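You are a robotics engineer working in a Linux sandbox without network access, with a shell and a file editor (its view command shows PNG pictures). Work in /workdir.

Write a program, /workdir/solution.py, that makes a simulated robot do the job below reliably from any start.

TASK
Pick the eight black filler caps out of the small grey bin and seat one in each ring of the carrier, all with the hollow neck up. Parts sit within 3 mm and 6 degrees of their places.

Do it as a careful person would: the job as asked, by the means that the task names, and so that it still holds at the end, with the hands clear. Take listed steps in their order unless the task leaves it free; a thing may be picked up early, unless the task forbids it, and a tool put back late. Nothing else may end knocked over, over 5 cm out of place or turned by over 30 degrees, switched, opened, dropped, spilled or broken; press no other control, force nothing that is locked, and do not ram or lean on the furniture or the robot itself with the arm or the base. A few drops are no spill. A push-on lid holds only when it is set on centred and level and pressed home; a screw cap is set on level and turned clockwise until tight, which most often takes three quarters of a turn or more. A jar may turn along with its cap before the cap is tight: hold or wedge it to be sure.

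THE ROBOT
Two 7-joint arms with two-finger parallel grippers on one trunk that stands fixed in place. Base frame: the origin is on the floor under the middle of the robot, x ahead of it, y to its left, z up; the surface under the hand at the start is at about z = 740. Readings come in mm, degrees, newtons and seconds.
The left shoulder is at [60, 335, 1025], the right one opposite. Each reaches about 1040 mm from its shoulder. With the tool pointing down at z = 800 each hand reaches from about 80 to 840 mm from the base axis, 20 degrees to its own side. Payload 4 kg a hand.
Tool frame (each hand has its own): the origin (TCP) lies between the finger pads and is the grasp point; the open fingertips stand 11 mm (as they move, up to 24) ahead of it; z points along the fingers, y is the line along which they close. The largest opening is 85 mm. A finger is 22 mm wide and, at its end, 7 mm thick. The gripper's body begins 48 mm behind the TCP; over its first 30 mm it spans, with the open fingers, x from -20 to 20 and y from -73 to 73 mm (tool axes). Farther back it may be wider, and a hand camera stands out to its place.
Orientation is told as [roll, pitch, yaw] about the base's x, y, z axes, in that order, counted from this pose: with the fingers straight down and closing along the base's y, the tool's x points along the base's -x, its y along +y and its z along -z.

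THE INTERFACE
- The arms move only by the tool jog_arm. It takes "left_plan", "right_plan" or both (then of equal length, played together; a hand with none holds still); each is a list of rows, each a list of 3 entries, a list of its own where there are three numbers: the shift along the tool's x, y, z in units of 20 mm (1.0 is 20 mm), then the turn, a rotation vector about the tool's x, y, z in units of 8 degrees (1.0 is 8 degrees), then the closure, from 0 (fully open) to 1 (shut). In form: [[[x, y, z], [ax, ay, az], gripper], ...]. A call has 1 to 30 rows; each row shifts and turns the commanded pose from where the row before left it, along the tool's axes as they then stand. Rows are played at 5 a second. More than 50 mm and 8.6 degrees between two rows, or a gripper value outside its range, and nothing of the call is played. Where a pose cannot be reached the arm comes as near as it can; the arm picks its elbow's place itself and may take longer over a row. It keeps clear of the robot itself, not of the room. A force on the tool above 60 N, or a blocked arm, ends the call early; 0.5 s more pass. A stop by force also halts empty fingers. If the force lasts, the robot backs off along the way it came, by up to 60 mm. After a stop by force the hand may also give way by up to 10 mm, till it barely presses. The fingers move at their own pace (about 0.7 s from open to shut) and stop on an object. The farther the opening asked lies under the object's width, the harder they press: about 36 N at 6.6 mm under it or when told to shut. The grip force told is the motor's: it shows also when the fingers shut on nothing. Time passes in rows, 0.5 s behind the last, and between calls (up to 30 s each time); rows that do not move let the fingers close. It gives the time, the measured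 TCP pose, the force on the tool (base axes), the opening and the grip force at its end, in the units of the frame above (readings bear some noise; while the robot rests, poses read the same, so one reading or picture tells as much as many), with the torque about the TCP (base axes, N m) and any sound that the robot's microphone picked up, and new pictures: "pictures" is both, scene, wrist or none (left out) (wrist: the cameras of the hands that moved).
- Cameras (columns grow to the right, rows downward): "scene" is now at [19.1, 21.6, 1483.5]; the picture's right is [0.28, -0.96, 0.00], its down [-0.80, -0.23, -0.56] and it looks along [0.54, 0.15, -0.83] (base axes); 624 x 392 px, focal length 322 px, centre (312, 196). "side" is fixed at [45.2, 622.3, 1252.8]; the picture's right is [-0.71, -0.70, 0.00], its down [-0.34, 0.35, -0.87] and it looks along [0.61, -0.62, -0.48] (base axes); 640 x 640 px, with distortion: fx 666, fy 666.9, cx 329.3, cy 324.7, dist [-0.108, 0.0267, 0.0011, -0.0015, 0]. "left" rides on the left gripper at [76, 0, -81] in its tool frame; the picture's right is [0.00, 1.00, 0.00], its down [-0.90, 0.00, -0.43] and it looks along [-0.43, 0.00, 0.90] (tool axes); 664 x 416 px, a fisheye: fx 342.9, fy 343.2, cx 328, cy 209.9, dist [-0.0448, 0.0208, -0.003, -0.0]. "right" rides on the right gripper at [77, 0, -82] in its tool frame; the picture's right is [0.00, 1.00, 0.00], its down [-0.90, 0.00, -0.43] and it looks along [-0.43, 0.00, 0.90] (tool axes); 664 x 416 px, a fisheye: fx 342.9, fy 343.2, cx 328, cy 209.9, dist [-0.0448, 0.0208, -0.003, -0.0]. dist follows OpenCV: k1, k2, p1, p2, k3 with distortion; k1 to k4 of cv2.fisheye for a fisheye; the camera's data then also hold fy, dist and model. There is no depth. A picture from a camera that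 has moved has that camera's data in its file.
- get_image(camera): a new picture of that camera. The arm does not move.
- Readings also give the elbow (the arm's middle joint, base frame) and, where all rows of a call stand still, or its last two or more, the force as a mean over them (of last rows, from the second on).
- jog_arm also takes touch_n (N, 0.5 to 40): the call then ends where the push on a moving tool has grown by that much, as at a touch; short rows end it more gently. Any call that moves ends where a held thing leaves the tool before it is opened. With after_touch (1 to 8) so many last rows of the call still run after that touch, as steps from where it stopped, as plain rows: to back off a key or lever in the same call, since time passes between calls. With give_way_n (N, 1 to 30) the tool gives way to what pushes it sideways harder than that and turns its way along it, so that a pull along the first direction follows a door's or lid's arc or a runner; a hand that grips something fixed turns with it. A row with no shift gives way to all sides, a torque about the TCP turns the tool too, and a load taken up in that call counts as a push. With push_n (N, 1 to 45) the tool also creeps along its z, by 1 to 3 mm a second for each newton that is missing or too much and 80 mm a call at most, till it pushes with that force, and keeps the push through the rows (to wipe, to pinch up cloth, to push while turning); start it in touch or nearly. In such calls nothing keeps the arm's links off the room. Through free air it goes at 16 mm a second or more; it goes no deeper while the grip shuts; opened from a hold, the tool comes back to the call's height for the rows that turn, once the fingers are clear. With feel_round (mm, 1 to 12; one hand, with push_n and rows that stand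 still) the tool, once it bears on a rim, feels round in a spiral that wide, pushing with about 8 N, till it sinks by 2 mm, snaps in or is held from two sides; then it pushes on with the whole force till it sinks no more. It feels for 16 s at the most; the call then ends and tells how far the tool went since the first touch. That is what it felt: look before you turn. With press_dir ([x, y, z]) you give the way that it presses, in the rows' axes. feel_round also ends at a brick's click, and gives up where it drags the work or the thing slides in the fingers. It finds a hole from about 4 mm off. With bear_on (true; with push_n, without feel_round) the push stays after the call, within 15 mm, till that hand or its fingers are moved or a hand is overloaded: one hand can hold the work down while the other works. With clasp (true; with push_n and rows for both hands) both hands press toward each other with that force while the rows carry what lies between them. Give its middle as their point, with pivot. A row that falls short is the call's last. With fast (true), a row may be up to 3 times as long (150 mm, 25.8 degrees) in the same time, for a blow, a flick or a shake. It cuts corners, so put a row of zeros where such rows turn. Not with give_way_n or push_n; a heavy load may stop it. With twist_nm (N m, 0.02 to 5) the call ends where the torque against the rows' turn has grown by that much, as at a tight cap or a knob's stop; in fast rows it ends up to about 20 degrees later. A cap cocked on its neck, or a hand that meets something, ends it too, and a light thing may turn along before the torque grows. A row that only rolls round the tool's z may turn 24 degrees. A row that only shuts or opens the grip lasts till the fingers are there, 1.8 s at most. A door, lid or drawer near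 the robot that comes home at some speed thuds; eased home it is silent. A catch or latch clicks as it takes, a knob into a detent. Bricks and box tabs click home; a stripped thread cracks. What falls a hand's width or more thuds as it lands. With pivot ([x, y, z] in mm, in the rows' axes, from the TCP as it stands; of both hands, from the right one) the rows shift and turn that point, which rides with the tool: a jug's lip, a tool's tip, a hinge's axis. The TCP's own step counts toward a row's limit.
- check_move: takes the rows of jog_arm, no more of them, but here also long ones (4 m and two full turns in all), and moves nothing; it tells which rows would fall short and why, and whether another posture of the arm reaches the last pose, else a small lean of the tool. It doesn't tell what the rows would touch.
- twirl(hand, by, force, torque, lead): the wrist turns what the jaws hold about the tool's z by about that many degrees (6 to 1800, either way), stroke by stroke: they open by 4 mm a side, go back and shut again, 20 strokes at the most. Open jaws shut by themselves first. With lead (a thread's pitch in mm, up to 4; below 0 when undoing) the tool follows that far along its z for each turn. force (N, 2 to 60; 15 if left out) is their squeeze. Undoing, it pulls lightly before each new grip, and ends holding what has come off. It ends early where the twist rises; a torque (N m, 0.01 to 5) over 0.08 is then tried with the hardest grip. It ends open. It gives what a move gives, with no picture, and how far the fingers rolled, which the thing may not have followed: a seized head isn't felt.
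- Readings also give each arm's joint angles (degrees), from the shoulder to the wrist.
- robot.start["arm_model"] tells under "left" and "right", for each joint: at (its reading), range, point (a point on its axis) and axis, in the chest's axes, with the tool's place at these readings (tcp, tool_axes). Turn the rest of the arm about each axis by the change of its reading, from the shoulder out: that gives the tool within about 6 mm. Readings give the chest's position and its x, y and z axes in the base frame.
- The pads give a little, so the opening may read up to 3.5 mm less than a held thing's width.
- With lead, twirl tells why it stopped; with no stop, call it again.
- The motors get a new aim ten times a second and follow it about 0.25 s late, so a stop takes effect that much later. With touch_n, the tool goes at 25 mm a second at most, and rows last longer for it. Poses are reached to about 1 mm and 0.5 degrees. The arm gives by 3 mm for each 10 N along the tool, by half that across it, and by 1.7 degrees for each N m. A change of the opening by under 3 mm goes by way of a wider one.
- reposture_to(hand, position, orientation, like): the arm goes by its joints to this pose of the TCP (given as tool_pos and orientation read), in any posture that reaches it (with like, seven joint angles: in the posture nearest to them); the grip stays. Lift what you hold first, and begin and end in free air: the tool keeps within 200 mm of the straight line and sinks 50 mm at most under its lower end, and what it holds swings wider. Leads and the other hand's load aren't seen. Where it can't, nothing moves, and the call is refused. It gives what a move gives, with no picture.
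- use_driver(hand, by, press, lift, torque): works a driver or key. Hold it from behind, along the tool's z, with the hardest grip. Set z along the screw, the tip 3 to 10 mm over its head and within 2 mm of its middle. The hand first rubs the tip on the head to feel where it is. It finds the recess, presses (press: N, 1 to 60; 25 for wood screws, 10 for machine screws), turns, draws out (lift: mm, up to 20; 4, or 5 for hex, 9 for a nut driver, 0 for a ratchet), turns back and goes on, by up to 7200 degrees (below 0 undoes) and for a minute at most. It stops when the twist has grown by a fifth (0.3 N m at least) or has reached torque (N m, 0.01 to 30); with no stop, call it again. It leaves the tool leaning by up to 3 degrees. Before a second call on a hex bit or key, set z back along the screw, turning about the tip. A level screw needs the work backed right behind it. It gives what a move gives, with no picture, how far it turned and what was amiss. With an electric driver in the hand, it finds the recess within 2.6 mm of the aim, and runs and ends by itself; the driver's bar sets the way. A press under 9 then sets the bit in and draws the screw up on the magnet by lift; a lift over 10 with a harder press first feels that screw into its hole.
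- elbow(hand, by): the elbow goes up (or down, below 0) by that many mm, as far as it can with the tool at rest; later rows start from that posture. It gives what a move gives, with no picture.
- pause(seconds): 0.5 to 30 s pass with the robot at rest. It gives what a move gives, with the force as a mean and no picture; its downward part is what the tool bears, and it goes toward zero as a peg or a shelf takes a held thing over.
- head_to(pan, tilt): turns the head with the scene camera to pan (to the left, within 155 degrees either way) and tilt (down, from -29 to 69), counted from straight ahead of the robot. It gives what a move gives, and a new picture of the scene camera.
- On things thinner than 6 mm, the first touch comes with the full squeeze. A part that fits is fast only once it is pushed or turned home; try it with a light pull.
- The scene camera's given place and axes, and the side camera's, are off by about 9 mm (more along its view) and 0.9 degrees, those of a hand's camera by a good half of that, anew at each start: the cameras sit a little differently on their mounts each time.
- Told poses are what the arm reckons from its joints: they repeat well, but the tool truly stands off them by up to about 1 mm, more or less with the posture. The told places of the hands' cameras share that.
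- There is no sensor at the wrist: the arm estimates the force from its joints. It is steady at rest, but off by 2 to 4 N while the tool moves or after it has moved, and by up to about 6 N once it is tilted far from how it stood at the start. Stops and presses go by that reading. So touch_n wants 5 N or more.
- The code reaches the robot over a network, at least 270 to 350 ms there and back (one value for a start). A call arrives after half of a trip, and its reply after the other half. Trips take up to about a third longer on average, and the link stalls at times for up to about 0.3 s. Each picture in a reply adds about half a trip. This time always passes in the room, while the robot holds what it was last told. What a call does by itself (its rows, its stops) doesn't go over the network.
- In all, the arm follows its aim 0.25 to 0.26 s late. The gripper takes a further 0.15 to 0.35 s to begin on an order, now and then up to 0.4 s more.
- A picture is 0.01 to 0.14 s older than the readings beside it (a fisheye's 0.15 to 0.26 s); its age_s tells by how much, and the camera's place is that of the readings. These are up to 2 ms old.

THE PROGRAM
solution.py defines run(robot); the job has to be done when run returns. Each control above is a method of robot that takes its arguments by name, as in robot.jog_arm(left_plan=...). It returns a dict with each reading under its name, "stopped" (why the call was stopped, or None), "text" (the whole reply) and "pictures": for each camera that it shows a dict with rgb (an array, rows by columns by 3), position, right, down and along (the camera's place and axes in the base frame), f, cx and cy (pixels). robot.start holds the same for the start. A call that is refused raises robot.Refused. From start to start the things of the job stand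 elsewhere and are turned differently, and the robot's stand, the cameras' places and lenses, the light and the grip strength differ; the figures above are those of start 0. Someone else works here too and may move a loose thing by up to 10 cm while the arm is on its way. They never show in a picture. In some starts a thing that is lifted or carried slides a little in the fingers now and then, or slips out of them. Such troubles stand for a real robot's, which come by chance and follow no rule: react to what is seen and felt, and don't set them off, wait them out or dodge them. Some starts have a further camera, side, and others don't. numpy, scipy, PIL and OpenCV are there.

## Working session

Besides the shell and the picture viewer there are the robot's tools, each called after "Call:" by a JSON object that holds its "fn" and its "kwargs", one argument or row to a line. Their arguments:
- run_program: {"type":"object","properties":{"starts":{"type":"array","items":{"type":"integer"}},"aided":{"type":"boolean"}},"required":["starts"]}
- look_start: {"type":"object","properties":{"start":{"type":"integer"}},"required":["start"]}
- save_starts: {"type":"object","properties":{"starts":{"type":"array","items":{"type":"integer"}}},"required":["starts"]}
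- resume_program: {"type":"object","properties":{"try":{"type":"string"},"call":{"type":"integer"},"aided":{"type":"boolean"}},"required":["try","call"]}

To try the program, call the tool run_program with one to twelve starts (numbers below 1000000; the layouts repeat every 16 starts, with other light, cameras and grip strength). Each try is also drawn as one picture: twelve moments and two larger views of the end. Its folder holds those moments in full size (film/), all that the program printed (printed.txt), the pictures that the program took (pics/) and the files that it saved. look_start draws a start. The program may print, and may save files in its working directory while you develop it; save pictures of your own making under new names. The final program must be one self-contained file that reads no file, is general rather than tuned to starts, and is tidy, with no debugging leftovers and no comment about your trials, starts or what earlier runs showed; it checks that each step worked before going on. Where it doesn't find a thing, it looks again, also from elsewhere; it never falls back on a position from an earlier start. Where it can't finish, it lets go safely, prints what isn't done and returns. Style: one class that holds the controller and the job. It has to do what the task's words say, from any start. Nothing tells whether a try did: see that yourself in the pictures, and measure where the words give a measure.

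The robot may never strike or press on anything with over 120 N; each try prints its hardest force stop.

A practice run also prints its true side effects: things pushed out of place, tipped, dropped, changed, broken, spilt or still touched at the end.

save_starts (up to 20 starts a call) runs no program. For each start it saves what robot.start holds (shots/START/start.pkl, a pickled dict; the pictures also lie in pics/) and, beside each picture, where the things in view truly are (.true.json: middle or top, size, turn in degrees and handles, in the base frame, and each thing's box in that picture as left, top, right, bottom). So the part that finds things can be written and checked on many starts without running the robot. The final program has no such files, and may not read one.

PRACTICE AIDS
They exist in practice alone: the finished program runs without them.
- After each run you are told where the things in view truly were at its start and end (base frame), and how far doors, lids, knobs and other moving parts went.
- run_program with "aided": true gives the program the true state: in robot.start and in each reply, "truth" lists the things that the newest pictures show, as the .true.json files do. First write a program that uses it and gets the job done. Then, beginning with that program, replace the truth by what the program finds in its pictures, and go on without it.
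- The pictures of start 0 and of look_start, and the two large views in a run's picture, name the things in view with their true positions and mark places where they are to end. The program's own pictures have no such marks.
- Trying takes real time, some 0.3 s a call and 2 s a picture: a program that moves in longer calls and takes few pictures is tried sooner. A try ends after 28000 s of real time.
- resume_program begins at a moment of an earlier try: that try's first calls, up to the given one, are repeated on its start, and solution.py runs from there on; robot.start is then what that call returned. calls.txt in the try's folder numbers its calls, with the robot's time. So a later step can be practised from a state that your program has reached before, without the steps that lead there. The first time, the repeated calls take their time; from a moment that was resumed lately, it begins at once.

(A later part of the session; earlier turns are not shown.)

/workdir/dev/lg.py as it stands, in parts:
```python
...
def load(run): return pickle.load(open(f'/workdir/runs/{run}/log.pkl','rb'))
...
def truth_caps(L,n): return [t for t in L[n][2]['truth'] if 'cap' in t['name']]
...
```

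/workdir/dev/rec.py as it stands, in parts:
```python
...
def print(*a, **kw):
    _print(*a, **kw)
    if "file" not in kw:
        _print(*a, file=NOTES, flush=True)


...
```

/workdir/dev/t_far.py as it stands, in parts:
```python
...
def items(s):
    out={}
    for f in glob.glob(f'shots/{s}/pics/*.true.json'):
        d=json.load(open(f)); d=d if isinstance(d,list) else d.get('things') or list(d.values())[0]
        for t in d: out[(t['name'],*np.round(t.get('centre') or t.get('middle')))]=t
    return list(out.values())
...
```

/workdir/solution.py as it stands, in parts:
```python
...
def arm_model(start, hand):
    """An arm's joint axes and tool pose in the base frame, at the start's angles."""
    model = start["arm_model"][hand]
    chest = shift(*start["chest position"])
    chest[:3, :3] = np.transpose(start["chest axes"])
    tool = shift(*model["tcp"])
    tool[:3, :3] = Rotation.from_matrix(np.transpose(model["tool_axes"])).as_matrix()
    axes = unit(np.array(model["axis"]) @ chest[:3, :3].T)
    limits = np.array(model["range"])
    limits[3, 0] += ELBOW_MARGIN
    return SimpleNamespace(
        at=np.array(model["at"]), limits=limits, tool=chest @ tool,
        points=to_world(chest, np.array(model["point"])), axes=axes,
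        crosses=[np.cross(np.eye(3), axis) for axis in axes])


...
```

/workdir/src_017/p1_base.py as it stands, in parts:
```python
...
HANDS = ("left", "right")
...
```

```bash
cd /workdir; cat dev/frompics.py; cat > dev/t_slips.py <<'E'
"""Natural slips in logged runs: the call in which the cap left, and where it came to lie."""
exec(open('/workdir/dev/lg.py').read())
np.set_printoptions(precision=0,suppress=True)
for run in sys.argv[1:]:
    L=load(run); im=[n for n,e in enumerate(L) if e[0]=='get_image' and not isinstance(e[2],str) and e[2].get('truth')]
    prev=L[0][2]
    for n,(name,kw,r) in enumerate(L):
        if isinstance(r,str) or 'left_tool_pos' not in r: continue
        for h in HANDS:
            if r[h+'_gripper_width']<1.5 and 2<prev[h+'_gripper_width']<56 and prev[h+'_finger_force']>15:
                before=[t for k in im if k<=n for t in truth_caps(L,k)]; new={}
                for k in [k for k in im if k>n][:8]:
                    for t in truth_caps(L,k):
                        if t['centre'][2]<830 and min([np.linalg.norm(np.array(t['centre'])-u['centre']) for u in before]+[99])>5: new.setdefault(tuple(np.round(np.array(t['centre'])/8)),np.array(t['centre']))
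                print(run,n,name,h,'w',prev[h+'_gripper_width'],np.array(prev[h+'_tool_pos']),np.array(prev[h+'_orientation']),'->',np.array(r[h+'_tool_pos']),np.array(r[h+'_orientation']),'lands',list(new.values())[:1])
        prev=r
E
python3 dev/t_slips.py 009_start18 009_start27 026_start214 027_start246 027_start262 028_start230 028_start246 028_start294
```

```text
exec(open('/workdir/dev/lg.py').read())
import json,os
def pic_list(run):
    return [(int(os.path.basename(f)[:-4].split('_')[0]),os.path.basename(f)[:-4].split('_')[1],f) for f in sorted(glob.glob(f'runs/{run}/pics/*.png')) if not os.path.basename(f).startswith('000')]
def pic_view(J,entry,opening=51.0):
    n,h,f=entry; p=json.load(open(f[:-4]+'.json')); p['rgb']=cv2.imread(f)[...,::-1].copy()
    tool=camera_pose(p)@np.linalg.inv(J.nominal[h])
    J.now=dict(J.now); J.now[h+'_tool_pos']=tool[:3,3].tolist(); J.now[h+'_orientation']=roll_pitch_yaw(tool).tolist(); J.now[h+'_gripper_width']=opening
    a,_=postures(J.arms[h],tool[None]); J.now[h+'_joint angles']=a[0].tolist()
    v=J.view_of(h,p); v.n=n; return v
def from_pics(run,start):
    S=pickle.load(open(f'shots/{start}/start.pkl','rb')); J=CapSeater(SimpleNamespace(start=S)); J.nominal=dict(J.mounts); P=pic_list(run)
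    J.views=[J.view_of(h,S['pictures'][h]) for h in HANDS]+[pic_view(J,e,85.0) for e in P[:2]]
    J.take_stock(); return J,P
009_start18 19 reposture_to left w 38.0 [634. 228. 900.] [   5.   -2. -141.] -> [713. 459. 885.] [  0. -10. -96.] lands [array([775., 347., 757.])]
009_start27 175 jog_arm left w 39.2 [401.  36. 782.] [-3.  8. 79.] -> [400.  36. 883.] [-3.  8. 79.] lands [array([406.,  39., 757.])]
026_start214 203 pause right w 4.8 [424. -96. 903.] [ -71.   42. -153.] -> [424. -96. 903.] [ -71.   42. -153.] lands [array([409., -81., 757.])]
027_start246 204 reposture_to right w 5.6 [549. -70. 907.] [-24.  28. -72.] -> [424. -94. 904.] [ -71.   42. -153.] lands [array([371., -82., 763.])]
027_start262 26 reposture_to left w 37.2 [633. 371. 885.] [  -0.    0. -169.] -> [430.  90. 885.] [ -0.   0. 180.] lands [array([459., 108., 757.])]
028_start230 60 reposture_to right w 5.6 [732. -42. 881.] [  0.  20. 143.] -> [659. -38. 887.] [  7.   4. 124.] lands [array([502., -86., 762.])]
028_start246 62 reposture_to left w 5.2 [570.  25. 906.] [  -4.  -52. -119.] -> [516.  45. 892.] [-42. -43. -65.] lands [array([577.,  37., 763.])]
028_start294 45 reposture_to left w 5.1 [468.  93. 901.] [-90.   0.  10.] -> [570.  25. 908.] [  -3.  -52. -121.] lands [array([ 522., -268.,  762.])]
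```

Call:
{"fn": "run_program", "kwargs": {
  "starts": [1048,1049,1050,1051,1052,1053,1054,1055,1056,1057,1058,1059],
  "aided": false
}}

```text
start 1048: the program ran to its end; ended at 559 s after 249 calls; force stops 0; side effects: none; picture: runs/040_start1048/film.png
truly, at the start (base frame, mm): ring carrier middle [578.0, 264.0, 772.0], turned -17.0 degrees; black filler cap middle [588.0, -72.0, 762.0], turned -70.0 degrees; black filler cap middle [570.0, -165.0, 762.0], turned -164.0 degrees; black filler cap middle [584.0, -250.0, 762.0], turned 160.0 degrees; black filler cap middle [671.0, -109.0, 762.0], turned 70.0 degrees; black filler cap middle [679.0, -207.0, 762.0], turned -140.0 degrees; black filler cap middle [760.0, -71.0, 762.0], turned -20.0 degrees; black filler cap middle [756.0, -158.0, 762.0], turned 115.0 degrees; black filler cap middle [758.0, -248.0, 762.0], turned 50.0 degrees; small parts bin middle [672.0, -160.0, 770.0], turned -90.0 degrees
truly, at the end (base frame, mm): ring carrier middle [578.0, 264.0, 772.0], turned -17.0 degrees; black filler cap middle [636.0, 315.0, 803.0], turned -10.0 degrees; black filler cap middle [675.0, 169.0, 803.0], turned -26.0 degrees; black filler cap middle [481.0, 360.0, 803.0], turned -57.0 degrees; black filler cap middle [711.0, 291.0, 803.0], turned 134.0 degrees; black filler cap middle [558.0, 336.0, 803.0], turned -61.0 degrees; black filler cap middle [521.0, 215.0, 803.0], turned 21.0 degrees; black filler cap middle [446.0, 239.0, 803.0], turned 119.0 degrees; black filler cap middle [598.0, 192.0, 803.0], turned -17.0 degrees; small parts bin middle [672.0, -160.0, 770.0], turned -90.0 degrees
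Done: all caps were seen to sit in their rings.

start 1049: the program ran to its end; ended at 551 s after 249 calls; force stops 0; side effects: none; picture: runs/040_start1049/film.png
truly, at the start (base frame, mm): ring carrier middle [585.0, 92.0, 772.0], turned 12.0 degrees; black filler cap middle [538.0, -172.0, 762.0], turned -70.0 degrees; black filler cap middle [517.0, -450.0, 757.0], turned 85.0 degrees; black filler cap middle [534.0, -350.0, 762.0], turned 160.0 degrees; black filler cap middle [621.0, -209.0, 762.0], turned 70.0 degrees; black filler cap middle [629.0, -307.0, 762.0], turned -140.0 degrees; black filler cap middle [710.0, -171.0, 762.0], turned -20.0 degrees; black filler cap middle [706.0, -258.0, 762.0], turned 115.0 degrees; black filler cap middle [872.0, -345.0, 757.0], turned -80.0 degrees; small parts bin middle [622.0, -260.0, 770.0], turned -90.0 degrees
truly, at the end (base frame, mm): ring carrier middle [585.0, 92.0, 772.0], turned 12.0 degrees; black filler cap middle [716.0, 55.0, 803.0], turned -155.0 degrees; black filler cap middle [689.0, 180.0, 803.0], turned -47.0 degrees; black filler cap middle [610.0, 162.0, 803.0], turned -90.0 degrees; black filler cap middle [482.0, 4.0, 803.0], turned 66.0 degrees; black filler cap middle [639.0, 37.0, 803.0], turned -130.0 degrees; black filler cap middle [532.0, 145.0, 803.0], turned 36.0 degrees; black filler cap middle [561.0, 21.0, 803.0], turned 131.0 degrees; black filler cap middle [455.0, 129.0, 803.0], turned 59.0 degrees; small parts bin middle [622.0, -260.0, 770.0], turned -90.0 degrees
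Done: all caps were seen to sit in their rings.

start 1050: the program ran to its end; ended at 538 s after 247 calls; force stops 0; side effects: none; picture: runs/040_start1050/film.png
truly, at the start (base frame, mm): ring carrier middle [551.0, 260.0, 772.0], turned -28.0 degrees; black filler cap middle [538.0, -22.0, 762.0], turned -70.0 degrees; black filler cap middle [407.0, -36.0, 757.0], turned 163.0 degrees; black filler cap middle [534.0, -200.0, 762.0], turned 160.0 degrees; black filler cap middle [621.0, -60.0, 762.0], turned 70.0 degrees; black filler cap middle [628.0, -158.0, 762.0], turned -140.0 degrees; black filler cap middle [710.0, -21.0, 762.0], turned -20.0 degrees; black filler cap middle [706.0, -108.0, 762.0], turned 115.0 degrees; black filler cap middle [618.0, -295.0, 757.0], turned 94.0 degrees; small parts bin middle [622.0, -110.0, 770.0], turned -90.0 degrees; leaflet middle [886.0, 117.0, 873.0], turned -90.0 degrees
truly, at the end (base frame, mm): ring carrier middle [551.0, 260.0, 772.0], turned -28.0 degrees; black filler cap middle [546.0, 335.0, 803.0], turned -14.0 degrees; black filler cap middle [557.0, 185.0, 803.0], turned 115.0 degrees; black filler cap middle [476.0, 374.0, 803.0], turned 178.0 degrees; black filler cap middle [687.0, 260.0, 803.0], turned 104.0 degrees; black filler cap middle [626.0, 148.0, 803.0], turned -89.0 degrees; black filler cap middle [415.0, 261.0, 803.0], turned 115.0 degrees; black filler cap middle [616.0, 298.0, 803.0], turned 123.0 degrees; black filler cap middle [486.0, 223.0, 803.0], turned 110.0 degrees; small parts bin middle [622.0, -110.0, 770.0], turned -90.0 degrees
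Done: all caps were seen to sit in their rings.

start 1051: the program ran to its end; ended at 599 s after 259 calls; force stops 0; side effects: none; picture: runs/040_start1051/film.png
truly, at the start (base frame, mm): ring carrier middle [563.0, 235.0, 772.0], turned 64.0 degrees; black filler cap middle [538.0, -72.0, 762.0], turned -70.0 degrees; black filler cap middle [543.0, -164.0, 762.0], turned 25.0 degrees; black filler cap middle [534.0, -250.0, 762.0], turned 160.0 degrees; black filler cap middle [621.0, -110.0, 762.0], turned 70.0 degrees; black filler cap middle [628.0, -208.0, 762.0], turned -140.0 degrees; black filler cap middle [710.0, -71.0, 762.0], turned -20.0 degrees; black filler cap middle [706.0, -158.0, 762.0], turned 115.0 degrees; black filler cap middle [878.0, -227.0, 757.0], turned -69.0 degrees; small parts bin middle [622.0, -160.0, 770.0], turned -90.0 degrees
truly, at the end (base frame, mm): ring carrier middle [563.0, 235.0, 772.0], turned 64.0 degrees; black filler cap middle [603.0, 170.0, 803.0], turned -118.0 degrees; black filler cap middle [673.0, 315.0, 803.0], turned -37.0 degrees; black filler cap middle [487.0, 227.0, 803.0], turned -88.0 degrees; black filler cap middle [569.0, 99.0, 803.0], turned 32.0 degrees; black filler cap middle [453.0, 154.0, 803.0], turned -74.0 degrees; black filler cap middle [558.0, 371.0, 803.0], turned -164.0 degrees; black filler cap middle [638.0, 242.0, 803.0], turned -85.0 degrees; black filler cap middle [522.0, 298.0, 803.0], turned 144.0 degrees; small parts bin middle [622.0, -160.0, 770.0], turned -90.0 degrees
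Looking again: the right hand did not get hold of the cap.
Done: all caps were seen to sit in their rings.

start 1052: the program ran to its end; ended at 549 s after 249 calls; force stops 0; side effects: none; picture: runs/040_start1052/film.png
truly, at the start (base frame, mm): ring carrier middle [543.0, 95.0, 772.0], turned 14.0 degrees; black filler cap middle [538.0, -172.0, 762.0], turned -70.0 degrees; black filler cap middle [401.0, -220.0, 757.0], turned 109.0 degrees; black filler cap middle [534.0, -350.0, 762.0], turned 160.0 degrees; black filler cap middle [621.0, -209.0, 762.0], turned 70.0 degrees; black filler cap middle [629.0, -307.0, 762.0], turned -140.0 degrees; black filler cap middle [710.0, -171.0, 762.0], turned -20.0 degrees; black filler cap middle [706.0, -258.0, 762.0], turned 115.0 degrees; black filler cap middle [740.0, -440.0, 757.0], turned -84.0 degrees; small parts bin middle [622.0, -260.0, 770.0], turned -90.0 degrees
truly, at the end (base frame, mm): ring carrier middle [543.0, 95.0, 772.0], turned 14.0 degrees; black filler cap middle [441.0, 4.0, 803.0], turned -32.0 degrees; black filler cap middle [489.0, 148.0, 803.0], turned -10.0 degrees; black filler cap middle [567.0, 167.0, 803.0], turned -84.0 degrees; black filler cap middle [674.0, 61.0, 803.0], turned -39.0 degrees; black filler cap middle [597.0, 43.0, 803.0], turned -130.0 degrees; black filler cap middle [411.0, 129.0, 803.0], turned -22.0 degrees; black filler cap middle [520.0, 24.0, 803.0], turned 132.0 degrees; black filler cap middle [645.0, 186.0, 803.0], turned 107.0 degrees; small parts bin middle [622.0, -260.0, 770.0], turned -90.0 degrees
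Done: all caps were seen to sit in their rings.

start 1053: the program ran to its end; ended at 572 s after 264 calls; force stops 0; side effects: none; picture: runs/040_start1053/film.png
truly, at the start (base frame, mm): ring carrier middle [633.0, 373.0, 772.0], turned 105.0 degrees; black filler cap middle [588.0, -22.0, 762.0], turned -70.0 degrees; black filler cap middle [487.0, -82.0, 757.0], turned 22.0 degrees; black filler cap middle [584.0, -200.0, 762.0], turned 160.0 degrees; black filler cap middle [671.0, -60.0, 762.0], turned 70.0 degrees; black filler cap middle [678.0, -158.0, 762.0], turned -140.0 degrees; black filler cap middle [760.0, -21.0, 762.0], turned -20.0 degrees; black filler cap middle [756.0, -108.0, 762.0], turned 115.0 degrees; black filler cap middle [758.0, -198.0, 762.0], turned 50.0 degrees; small parts bin middle [672.0, -110.0, 770.0], turned -90.0 degrees
truly, at the end (base frame, mm): ring carrier middle [633.0, 373.0, 772.0], turned 105.0 degrees; black filler cap middle [684.0, 428.0, 803.0], turned -14.0 degrees; black filler cap middle [541.0, 473.0, 803.0], turned -27.0 degrees; black filler cap middle [601.0, 241.0, 803.0], turned -73.0 degrees; black filler cap middle [665.0, 506.0, 803.0], turned 73.0 degrees; black filler cap middle [725.0, 273.0, 803.0], turned -15.0 degrees; black filler cap middle [582.0, 318.0, 803.0], turned 119.0 degrees; black filler cap middle [705.0, 350.0, 803.0], turned 136.0 degrees; black filler cap middle [561.0, 395.0, 803.0], turned -106.0 degrees
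Done: all caps were seen to sit in their rings.

start 1054: the program ran to its end; ended at 508 s after 239 calls; force stops 0; side effects: none; picture: runs/040_start1054/film.png
truly, at the start (base frame, mm): ring carrier middle [563.0, 159.0, 772.0], turned 126.0 degrees; black filler cap middle [538.0, -172.0, 762.0], turned -70.0 degrees; black filler cap middle [543.0, -264.0, 762.0], turned 25.0 degrees; black filler cap middle [534.0, -350.0, 762.0], turned 160.0 degrees; black filler cap middle [621.0, -209.0, 762.0], turned 70.0 degrees; black filler cap middle [629.0, -307.0, 762.0], turned -140.0 degrees; black filler cap middle [710.0, -171.0, 762.0], turned -20.0 degrees; black filler cap middle [706.0, -258.0, 762.0], turned 115.0 degrees; black filler cap middle [580.0, -448.0, 757.0], turned 178.0 degrees; small parts bin middle [622.0, -260.0, 770.0], turned -90.0 degrees
truly, at the end (base frame, mm): ring carrier middle [563.0, 159.0, 772.0], turned 126.0 degrees; black filler cap middle [582.0, 24.0, 803.0], turned -59.0 degrees; black filler cap middle [488.0, 154.0, 803.0], turned 160.0 degrees; black filler cap middle [543.0, 293.0, 803.0], turned -71.0 degrees; black filler cap middle [685.0, 99.0, 803.0], turned 7.0 degrees; black filler cap middle [637.0, 165.0, 803.0], turned 23.0 degrees; black filler cap middle [535.0, 89.0, 803.0], turned 90.0 degrees; black filler cap middle [590.0, 229.0, 803.0], turned -83.0 degrees; black filler cap middle [441.0, 219.0, 803.0], turned -159.0 degrees; small parts bin middle [622.0, -260.0, 770.0], turned -90.0 degrees
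Done: all caps were seen to sit in their rings.

start 1055: the program ran to its end; ended at 956 s after 381 calls; force stops 0; side effects: none; picture: runs/040_start1055/film.png
truly, at the start (base frame, mm): ring carrier middle [563.0, 249.0, 772.0], turned 91.0 degrees; black filler cap middle [538.0, -72.0, 762.0], turned -70.0 degrees; black filler cap middle [382.0, -106.0, 757.0], turned 118.0 degrees; black filler cap middle [534.0, -250.0, 762.0], turned 160.0 degrees; black filler cap middle [621.0, -109.0, 762.0], turned 70.0 degrees; black filler cap middle [629.0, -207.0, 762.0], turned -140.0 degrees; black filler cap middle [660.0, 25.0, 757.0], turned -66.0 degrees; black filler cap middle [706.0, -158.0, 762.0], turned 115.0 degrees; black filler cap middle [726.0, -259.0, 762.0], turned -119.0 degrees; small parts bin middle [622.0, -160.0, 770.0], turned -90.0 degrees
truly, at the end (base frame, mm): ring carrier middle [564.0, 249.0, 772.0], turned 91.0 degrees; black filler cap middle [625.0, 370.0, 803.0], turned -10.0 degrees; black filler cap middle [499.0, 287.0, 803.0], turned 92.0 degrees; black filler cap middle [503.0, 128.0, 803.0], turned -134.0 degrees; black filler cap middle [626.0, 290.0, 803.0], turned 9.0 degrees; black filler cap middle [629.0, 130.0, 803.0], turned -126.0 degrees; black filler cap middle [497.0, 368.0, 803.0], turned 18.0 degrees; black filler cap middle [628.0, 211.0, 803.0], turned -73.0 degrees; black filler cap middle [501.0, 207.0, 803.0], turned -41.0 degrees; small parts bin middle [622.0, -160.0, 770.0], turned -90.0 degrees
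Looking again: a cap slipped out of the right hand.
Looking again: no loose cap is found within reach.
Done: all caps were seen to sit in their rings.

start 1056: the program ran to its end; ended at 640 s after 290 calls; force stops 0; side effects: none; picture: runs/040_start1056/film.png
truly, at the start (base frame, mm): ring carrier middle [588.0, 221.0, 772.0], turned 22.0 degrees; black filler cap middle [588.0, -22.0, 762.0], turned -70.0 degrees; black filler cap middle [593.0, -114.0, 762.0], turned 25.0 degrees; black filler cap middle [584.0, -200.0, 762.0], turned 160.0 degrees; black filler cap middle [671.0, -60.0, 762.0], turned 70.0 degrees; black filler cap middle [678.0, -158.0, 762.0], turned -140.0 degrees; black filler cap middle [791.0, -27.0, 762.0], turned 174.0 degrees; black filler cap middle [756.0, -108.0, 762.0], turned 115.0 degrees; black filler cap middle [758.0, -198.0, 762.0], turned 50.0 degrees; small parts bin middle [672.0, -110.0, 770.0], turned -90.0 degrees
truly, at the end (base frame, mm): ring carrier middle [588.0, 221.0, 772.0], turned 22.0 degrees; black filler cap middle [649.0, 176.0, 803.0], turned -86.0 degrees; black filler cap middle [675.0, 326.0, 803.0], turned -167.0 degrees; black filler cap middle [527.0, 265.0, 803.0], turned -90.0 degrees; black filler cap middle [501.0, 117.0, 803.0], turned 68.0 degrees; black filler cap middle [723.0, 206.0, 803.0], turned -85.0 degrees; black filler cap middle [453.0, 237.0, 803.0], turned 15.0 degrees; black filler cap middle [575.0, 147.0, 803.0], turned 69.0 degrees; black filler cap middle [601.0, 295.0, 803.0], turned -158.0 degrees
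Looking again: a cap slipped out of the right hand.
Done: all caps were seen to sit in their rings.

start 1057: the program ran to its end; ended at 531 s after 245 calls; force stops 0; side effects: none; picture: runs/040_start1057/film.png
truly, at the start (base frame, mm): ring carrier middle [640.0, 290.0, 772.0], turned 177.0 degrees; black filler cap middle [588.0, -22.0, 762.0], turned -70.0 degrees; black filler cap middle [486.0, 123.0, 757.0], turned -96.0 degrees; black filler cap middle [584.0, -200.0, 762.0], turned 160.0 degrees; black filler cap middle [671.0, -60.0, 762.0], turned 70.0 degrees; black filler cap middle [678.0, -158.0, 762.0], turned -140.0 degrees; black filler cap middle [773.0, 116.0, 757.0], turned -37.0 degrees; black filler cap middle [756.0, -108.0, 762.0], turned 115.0 degrees; black filler cap middle [769.0, -307.0, 757.0], turned -67.0 degrees; small parts bin middle [672.0, -110.0, 770.0], turned -90.0 degrees
truly, at the end (base frame, mm): ring carrier middle [640.0, 290.0, 772.0], turned 177.0 degrees; black filler cap middle [763.0, 347.0, 803.0], turned -10.0 degrees; black filler cap middle [677.0, 223.0, 803.0], turned 146.0 degrees; black filler cap middle [523.0, 359.0, 803.0], turned -64.0 degrees; black filler cap middle [684.0, 351.0, 803.0], turned 134.0 degrees; black filler cap middle [517.0, 232.0, 803.0], turned -63.0 degrees; black filler cap middle [598.0, 229.0, 803.0], turned 113.0 degrees; black filler cap middle [604.0, 357.0, 803.0], turned 123.0 degrees; black filler cap middle [757.0, 219.0, 803.0], turned -76.0 degrees
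Done: all caps were seen to sit in their rings.

start 1058: the program ran to its end; ended at 570 s after 253 calls; force stops 0; side effects: none; picture: runs/040_start1058/film.png
truly, at the start (base frame, mm): ring carrier middle [612.0, 371.0, 772.0], turned -111.0 degrees; black filler cap middle [538.0, 28.0, 762.0], turned -70.0 degrees; black filler cap middle [842.0, -144.0, 757.0], turned -149.0 degrees; black filler cap middle [534.0, -150.0, 762.0], turned 160.0 degrees; black filler cap middle [621.0, -9.0, 762.0], turned 70.0 degrees; black filler cap middle [629.0, -107.0, 762.0], turned -140.0 degrees; black filler cap middle [710.0, 29.0, 762.0], turned -20.0 degrees; black filler cap middle [706.0, -58.0, 762.0], turned 115.0 degrees; black filler cap middle [481.0, -257.0, 757.0], turned 126.0 degrees; small parts bin middle [622.0, -60.0, 770.0], turned -90.0 degrees
truly, at the end (base frame, mm): ring carrier middle [612.0, 371.0, 772.0], turned -111.0 degrees; black filler cap middle [686.0, 386.0, 803.0], turned -71.0 degrees; black filler cap middle [538.0, 356.0, 803.0], turned 70.0 degrees; black filler cap middle [629.0, 235.0, 803.0], turned -73.0 degrees; black filler cap middle [714.0, 460.0, 803.0], turned 158.0 degrees; black filler cap middle [511.0, 281.0, 803.0], turned -87.0 degrees; black filler cap middle [566.0, 431.0, 803.0], turned 21.0 degrees; black filler cap middle [659.0, 311.0, 803.0], turned 130.0 degrees; black filler cap middle [594.0, 506.0, 803.0], turned 106.0 degrees
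Done: all caps were seen to sit in their rings.

start 1059: the program ran to its end; ended at 575 s after 254 calls; force stops 0; side effects: none; picture: runs/040_start1059/film.png
truly, at the start (base frame, mm): ring carrier middle [587.0, 321.0, 772.0], turned 72.0 degrees; black filler cap middle [538.0, -72.0, 762.0], turned -70.0 degrees; black filler cap middle [543.0, -164.0, 762.0], turned 25.0 degrees; black filler cap middle [534.0, -250.0, 762.0], turned 160.0 degrees; black filler cap middle [621.0, -110.0, 762.0], turned 70.0 degrees; black filler cap middle [628.0, -208.0, 762.0], turned -140.0 degrees; black filler cap middle [578.0, 65.0, 757.0], turned 140.0 degrees; black filler cap middle [706.0, -158.0, 762.0], turned 115.0 degrees; black filler cap middle [382.0, -269.0, 757.0], turned -117.0 degrees; small parts bin middle [622.0, -160.0, 770.0], turned -90.0 degrees
truly, at the end (base frame, mm): ring carrier middle [587.0, 321.0, 772.0], turned 72.0 degrees; black filler cap middle [685.0, 416.0, 803.0], turned -18.0 degrees; black filler cap middle [537.0, 379.0, 803.0], turned -147.0 degrees; black filler cap middle [635.0, 263.0, 803.0], turned -63.0 degrees; black filler cap middle [612.0, 187.0, 803.0], turned -31.0 degrees; black filler cap middle [491.0, 226.0, 803.0], turned -55.0 degrees; black filler cap middle [562.0, 455.0, 803.0], turned -80.0 degrees; black filler cap middle [661.0, 340.0, 803.0], turned 145.0 degrees; black filler cap middle [515.0, 302.0, 803.0], turned -22.0 degrees; small parts bin middle [622.0, -160.0, 770.0], turned -90.0 degrees
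Done: all caps were seen to sit in their rings.
```

```bash
cd /workdir; cmp solution.py runs/040_start1059/solution.py && echo same; cat > /tmp/chk3.py <<'E'
import numpy as np
D={1048:((578,264,-17),[(636,315),(675,169),(481,360),(711,291),(558,336),(521,215),(446,239),(598,192)]),
1049:((585,92,12),[(716,55),(689,180),(610,162),(482,4),(639,37),(532,145),(561,21),(455,129)]),
1050:((551,260,-28),[(546,335),(557,185),(476,374),(687,260),(626,148),(415,261),(616,298),(486,223)]),
1051:((563,235,64),[(603,170),(673,315),(487,227),(569,99),(453,154),(558,371),(638,242),(522,298)]),
1052:((543,95,14),[(441,4),(489,148),(567,167),(674,61),(597,43),(411,129),(520,24),(645,186)]),
1053:((633,373,105),[(684,428),(541,473),(601,241),(665,506),(725,273),(582,318),(705,350),(561,395)]),
1054:((563,159,126),[(582,24),(488,154),(543,293),(685,99),(637,165),(535,89),(590,229),(441,219)]),
1055:((564,249,91),[(625,370),(499,287),(503,128),(626,290),(629,130),(497,368),(628,211),(501,207)]),
1056:((588,221,22),[(649,176),(675,326),(527,265),(501,117),(723,206),(453,237),(575,147),(601,295)]),
1057:((640,290,177),[(763,347),(677,223),(523,359),(684,351),(517,232),(598,229),(604,357),(757,219)]),
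1058:((612,371,-111),[(686,386),(538,356),(629,235),(714,460),(511,281),(566,431),(659,311),(594,506)]),
1059:((587,321,72),[(685,416),(537,379),(635,263),(612,187),(491,226),(562,455),(661,340),(515,302)]),
1025:((640,290,177),[(763,348),(677,224),(524,359),(683,352),(518,233),(598,229),(603,356),(757,220)])}
R=np.array([(x,y) for y in(-64,64) for x in(-120,-40,40,120)],float)
for s,((x,y,a),C) in D.items():
    a=np.radians(a); W=R@np.array([[np.cos(a),np.sin(a)],[-np.sin(a),np.cos(a)]])+(x,y)
    d=np.linalg.norm(np.array(C)[:,None]-W,axis=2)
    print(s,'rings',len(set(d.argmin(1))),'max off %.1f'%d.min(1).max())
E
python3 /tmp/chk3.py; python3 - <<'E'
import glob,cv2,json,numpy as np
exec(open('/tmp/chk3.py').read().split('R=np')[0])
ims=[]
for s in range(1048,1060):
    (x,y,a),C=D[s]
    fs=sorted(glob.glob(f'runs/040_start{s}/pics/*_left.png'))
    f=[f for f in fs if json.load(open(f[:-4]+'.json'))['position'][2]>1100][-1]
    im=cv2.imread(f); j=json.load(open(f[:-4]+'.json'))
    R=np.array([j['right'],j['down'],j['along']]); P=(np.c_[np.array(C),np.full(8,810)]-j['position'])@R.T
    r=np.hypot(P[:,0],P[:,1]); th=np.arctan2(r,P[:,2]); px=P[:,:2]/r[:,None]*th[:,None]*j['f']+(j['cx'],j['cy'])
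    c=(px.min(0)+px.max(0))/2; h=int(max(px.max(0)-px.min(0))/2+38)
    pad=cv2.copyMakeBorder(im,300,300,300,300,0); cx,cy=(c+300).astype(int)
    crop=cv2.resize(pad[cy-h:cy+h,cx-h:cx+h],(480,480),interpolation=cv2.INTER_CUBIC)
    crop=(255*(crop/255.)**0.55).astype(np.uint8)
    cv2.putText(crop,str(s),(5,25),0,0.8,(0,0,255),2); ims.append(crop)
cv2.imwrite('v/close040.png',np.vstack([np.hstack(ims[i:i+4]) for i in range(0,12,4)]))
E
grep -n -i 'start [0-9]\|trial\b\|debug\|open(\|pickle\|truth' solution.py
```

```text
same
1048 rings 8 max off 1.8
1049 rings 8 max off 1.8
1050 rings 8 max off 1.5
1051 rings 8 max off 1.4
1052 rings 8 max off 1.3
1053 rings 8 max off 1.3
1054 rings 8 max off 1.5
1055 rings 8 max off 1.3
1056 rings 8 max off 1.6
1057 rings 8 max off 1.5
1058 rings 8 max off 2.0
1059 rings 8 max off 2.1
1025 rings 8 max off 1.5
597:    return [pose for _, pose in sorted(ranking, key=lambda trial: -trial[0])]
1030:                                     (max(ranking, key=lambda trial: trial[0])[1], SLID_PLAY, 0.1)):
1034:        score, cap.pose = max(trials, key=lambda trial: trial[0])
```

View /workdir/v/close040.png

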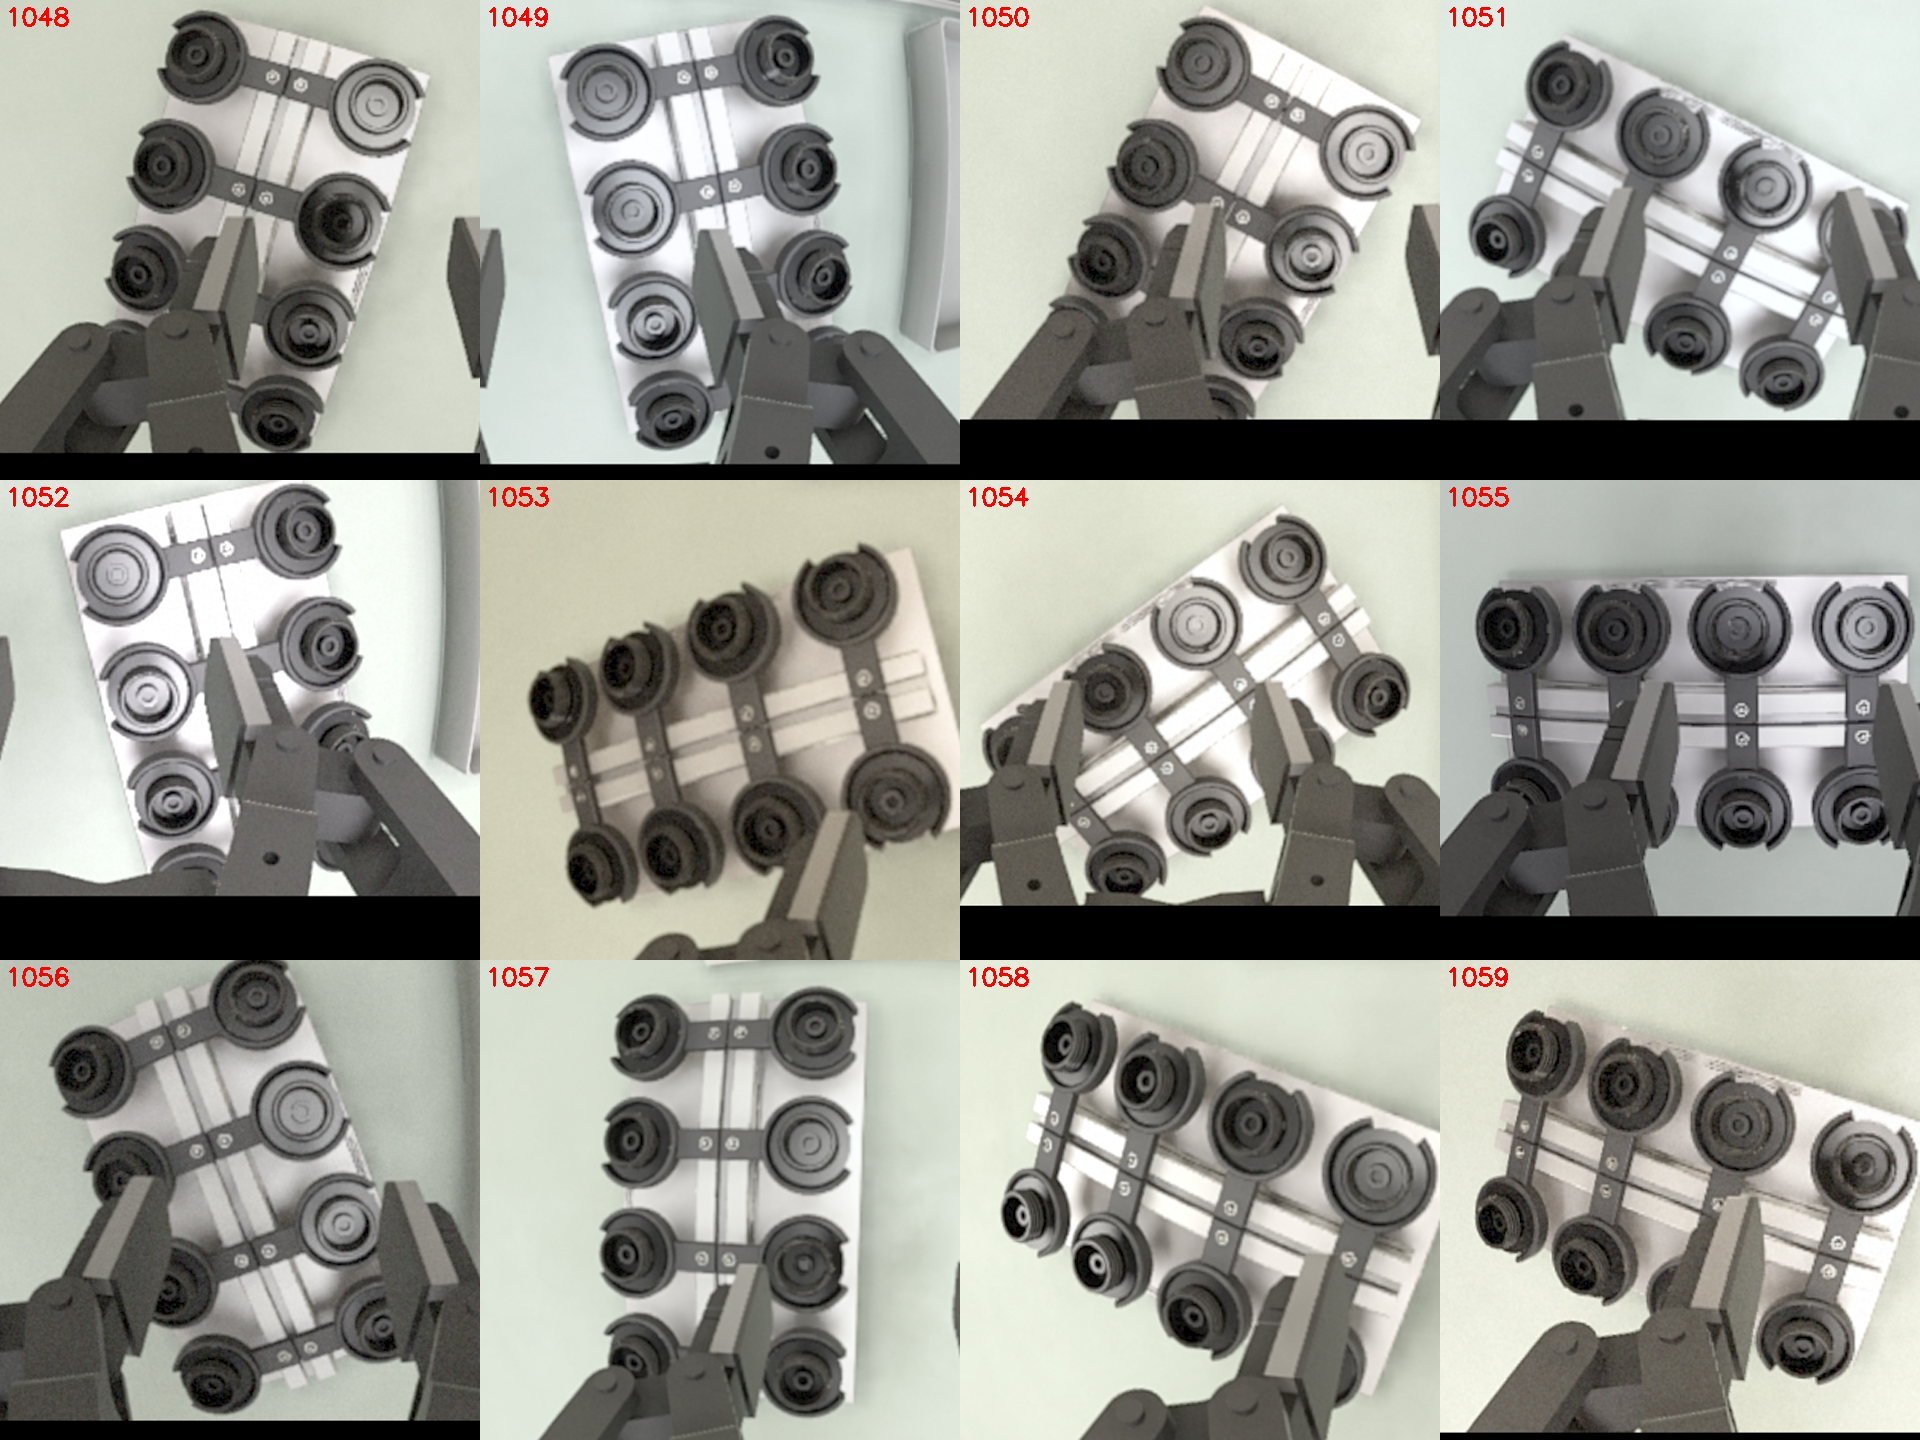

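View /workdir/runs/040_start1055/film.png

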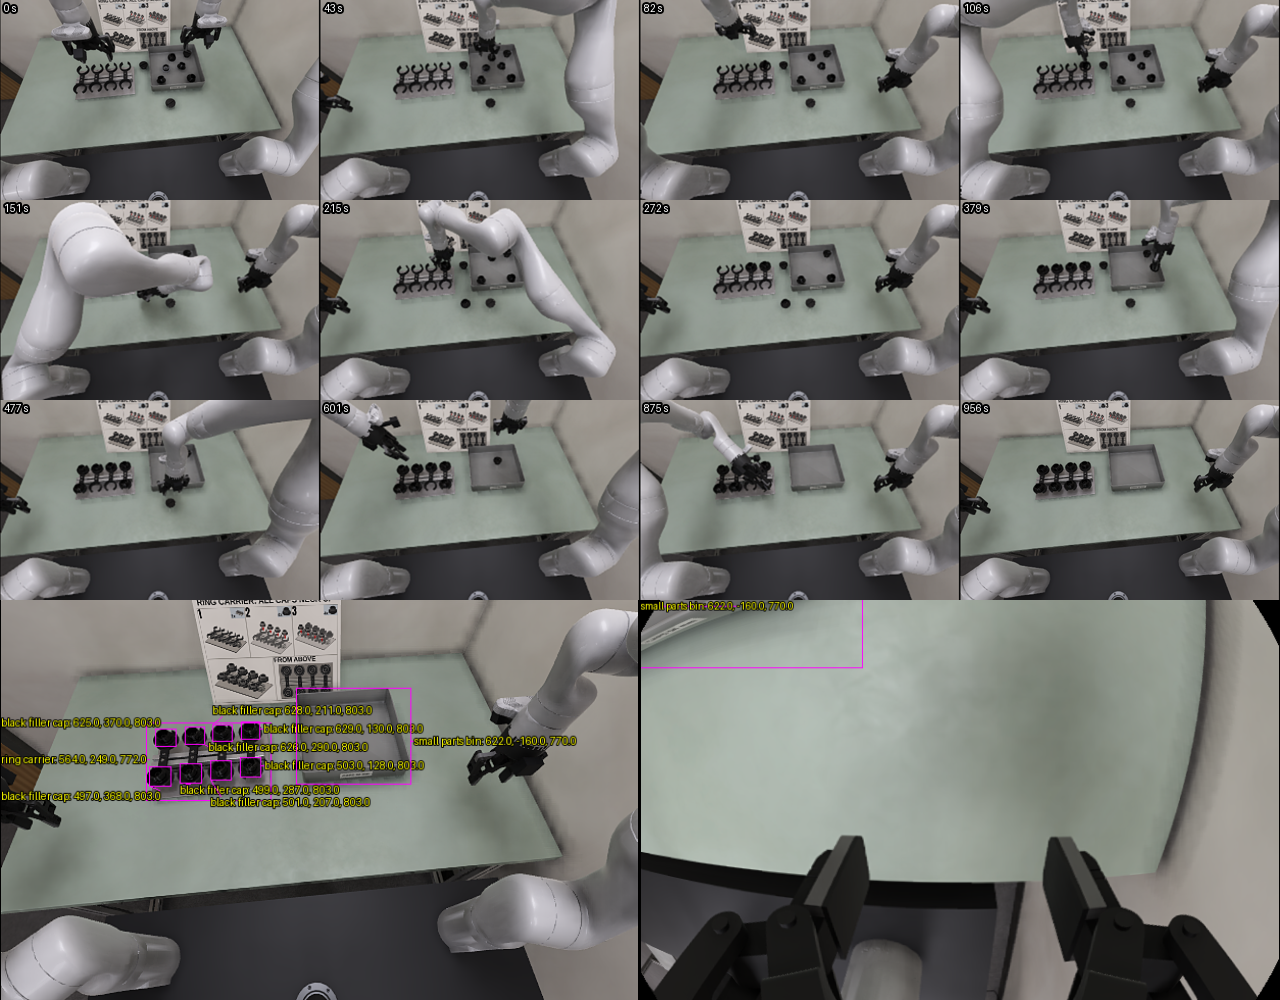

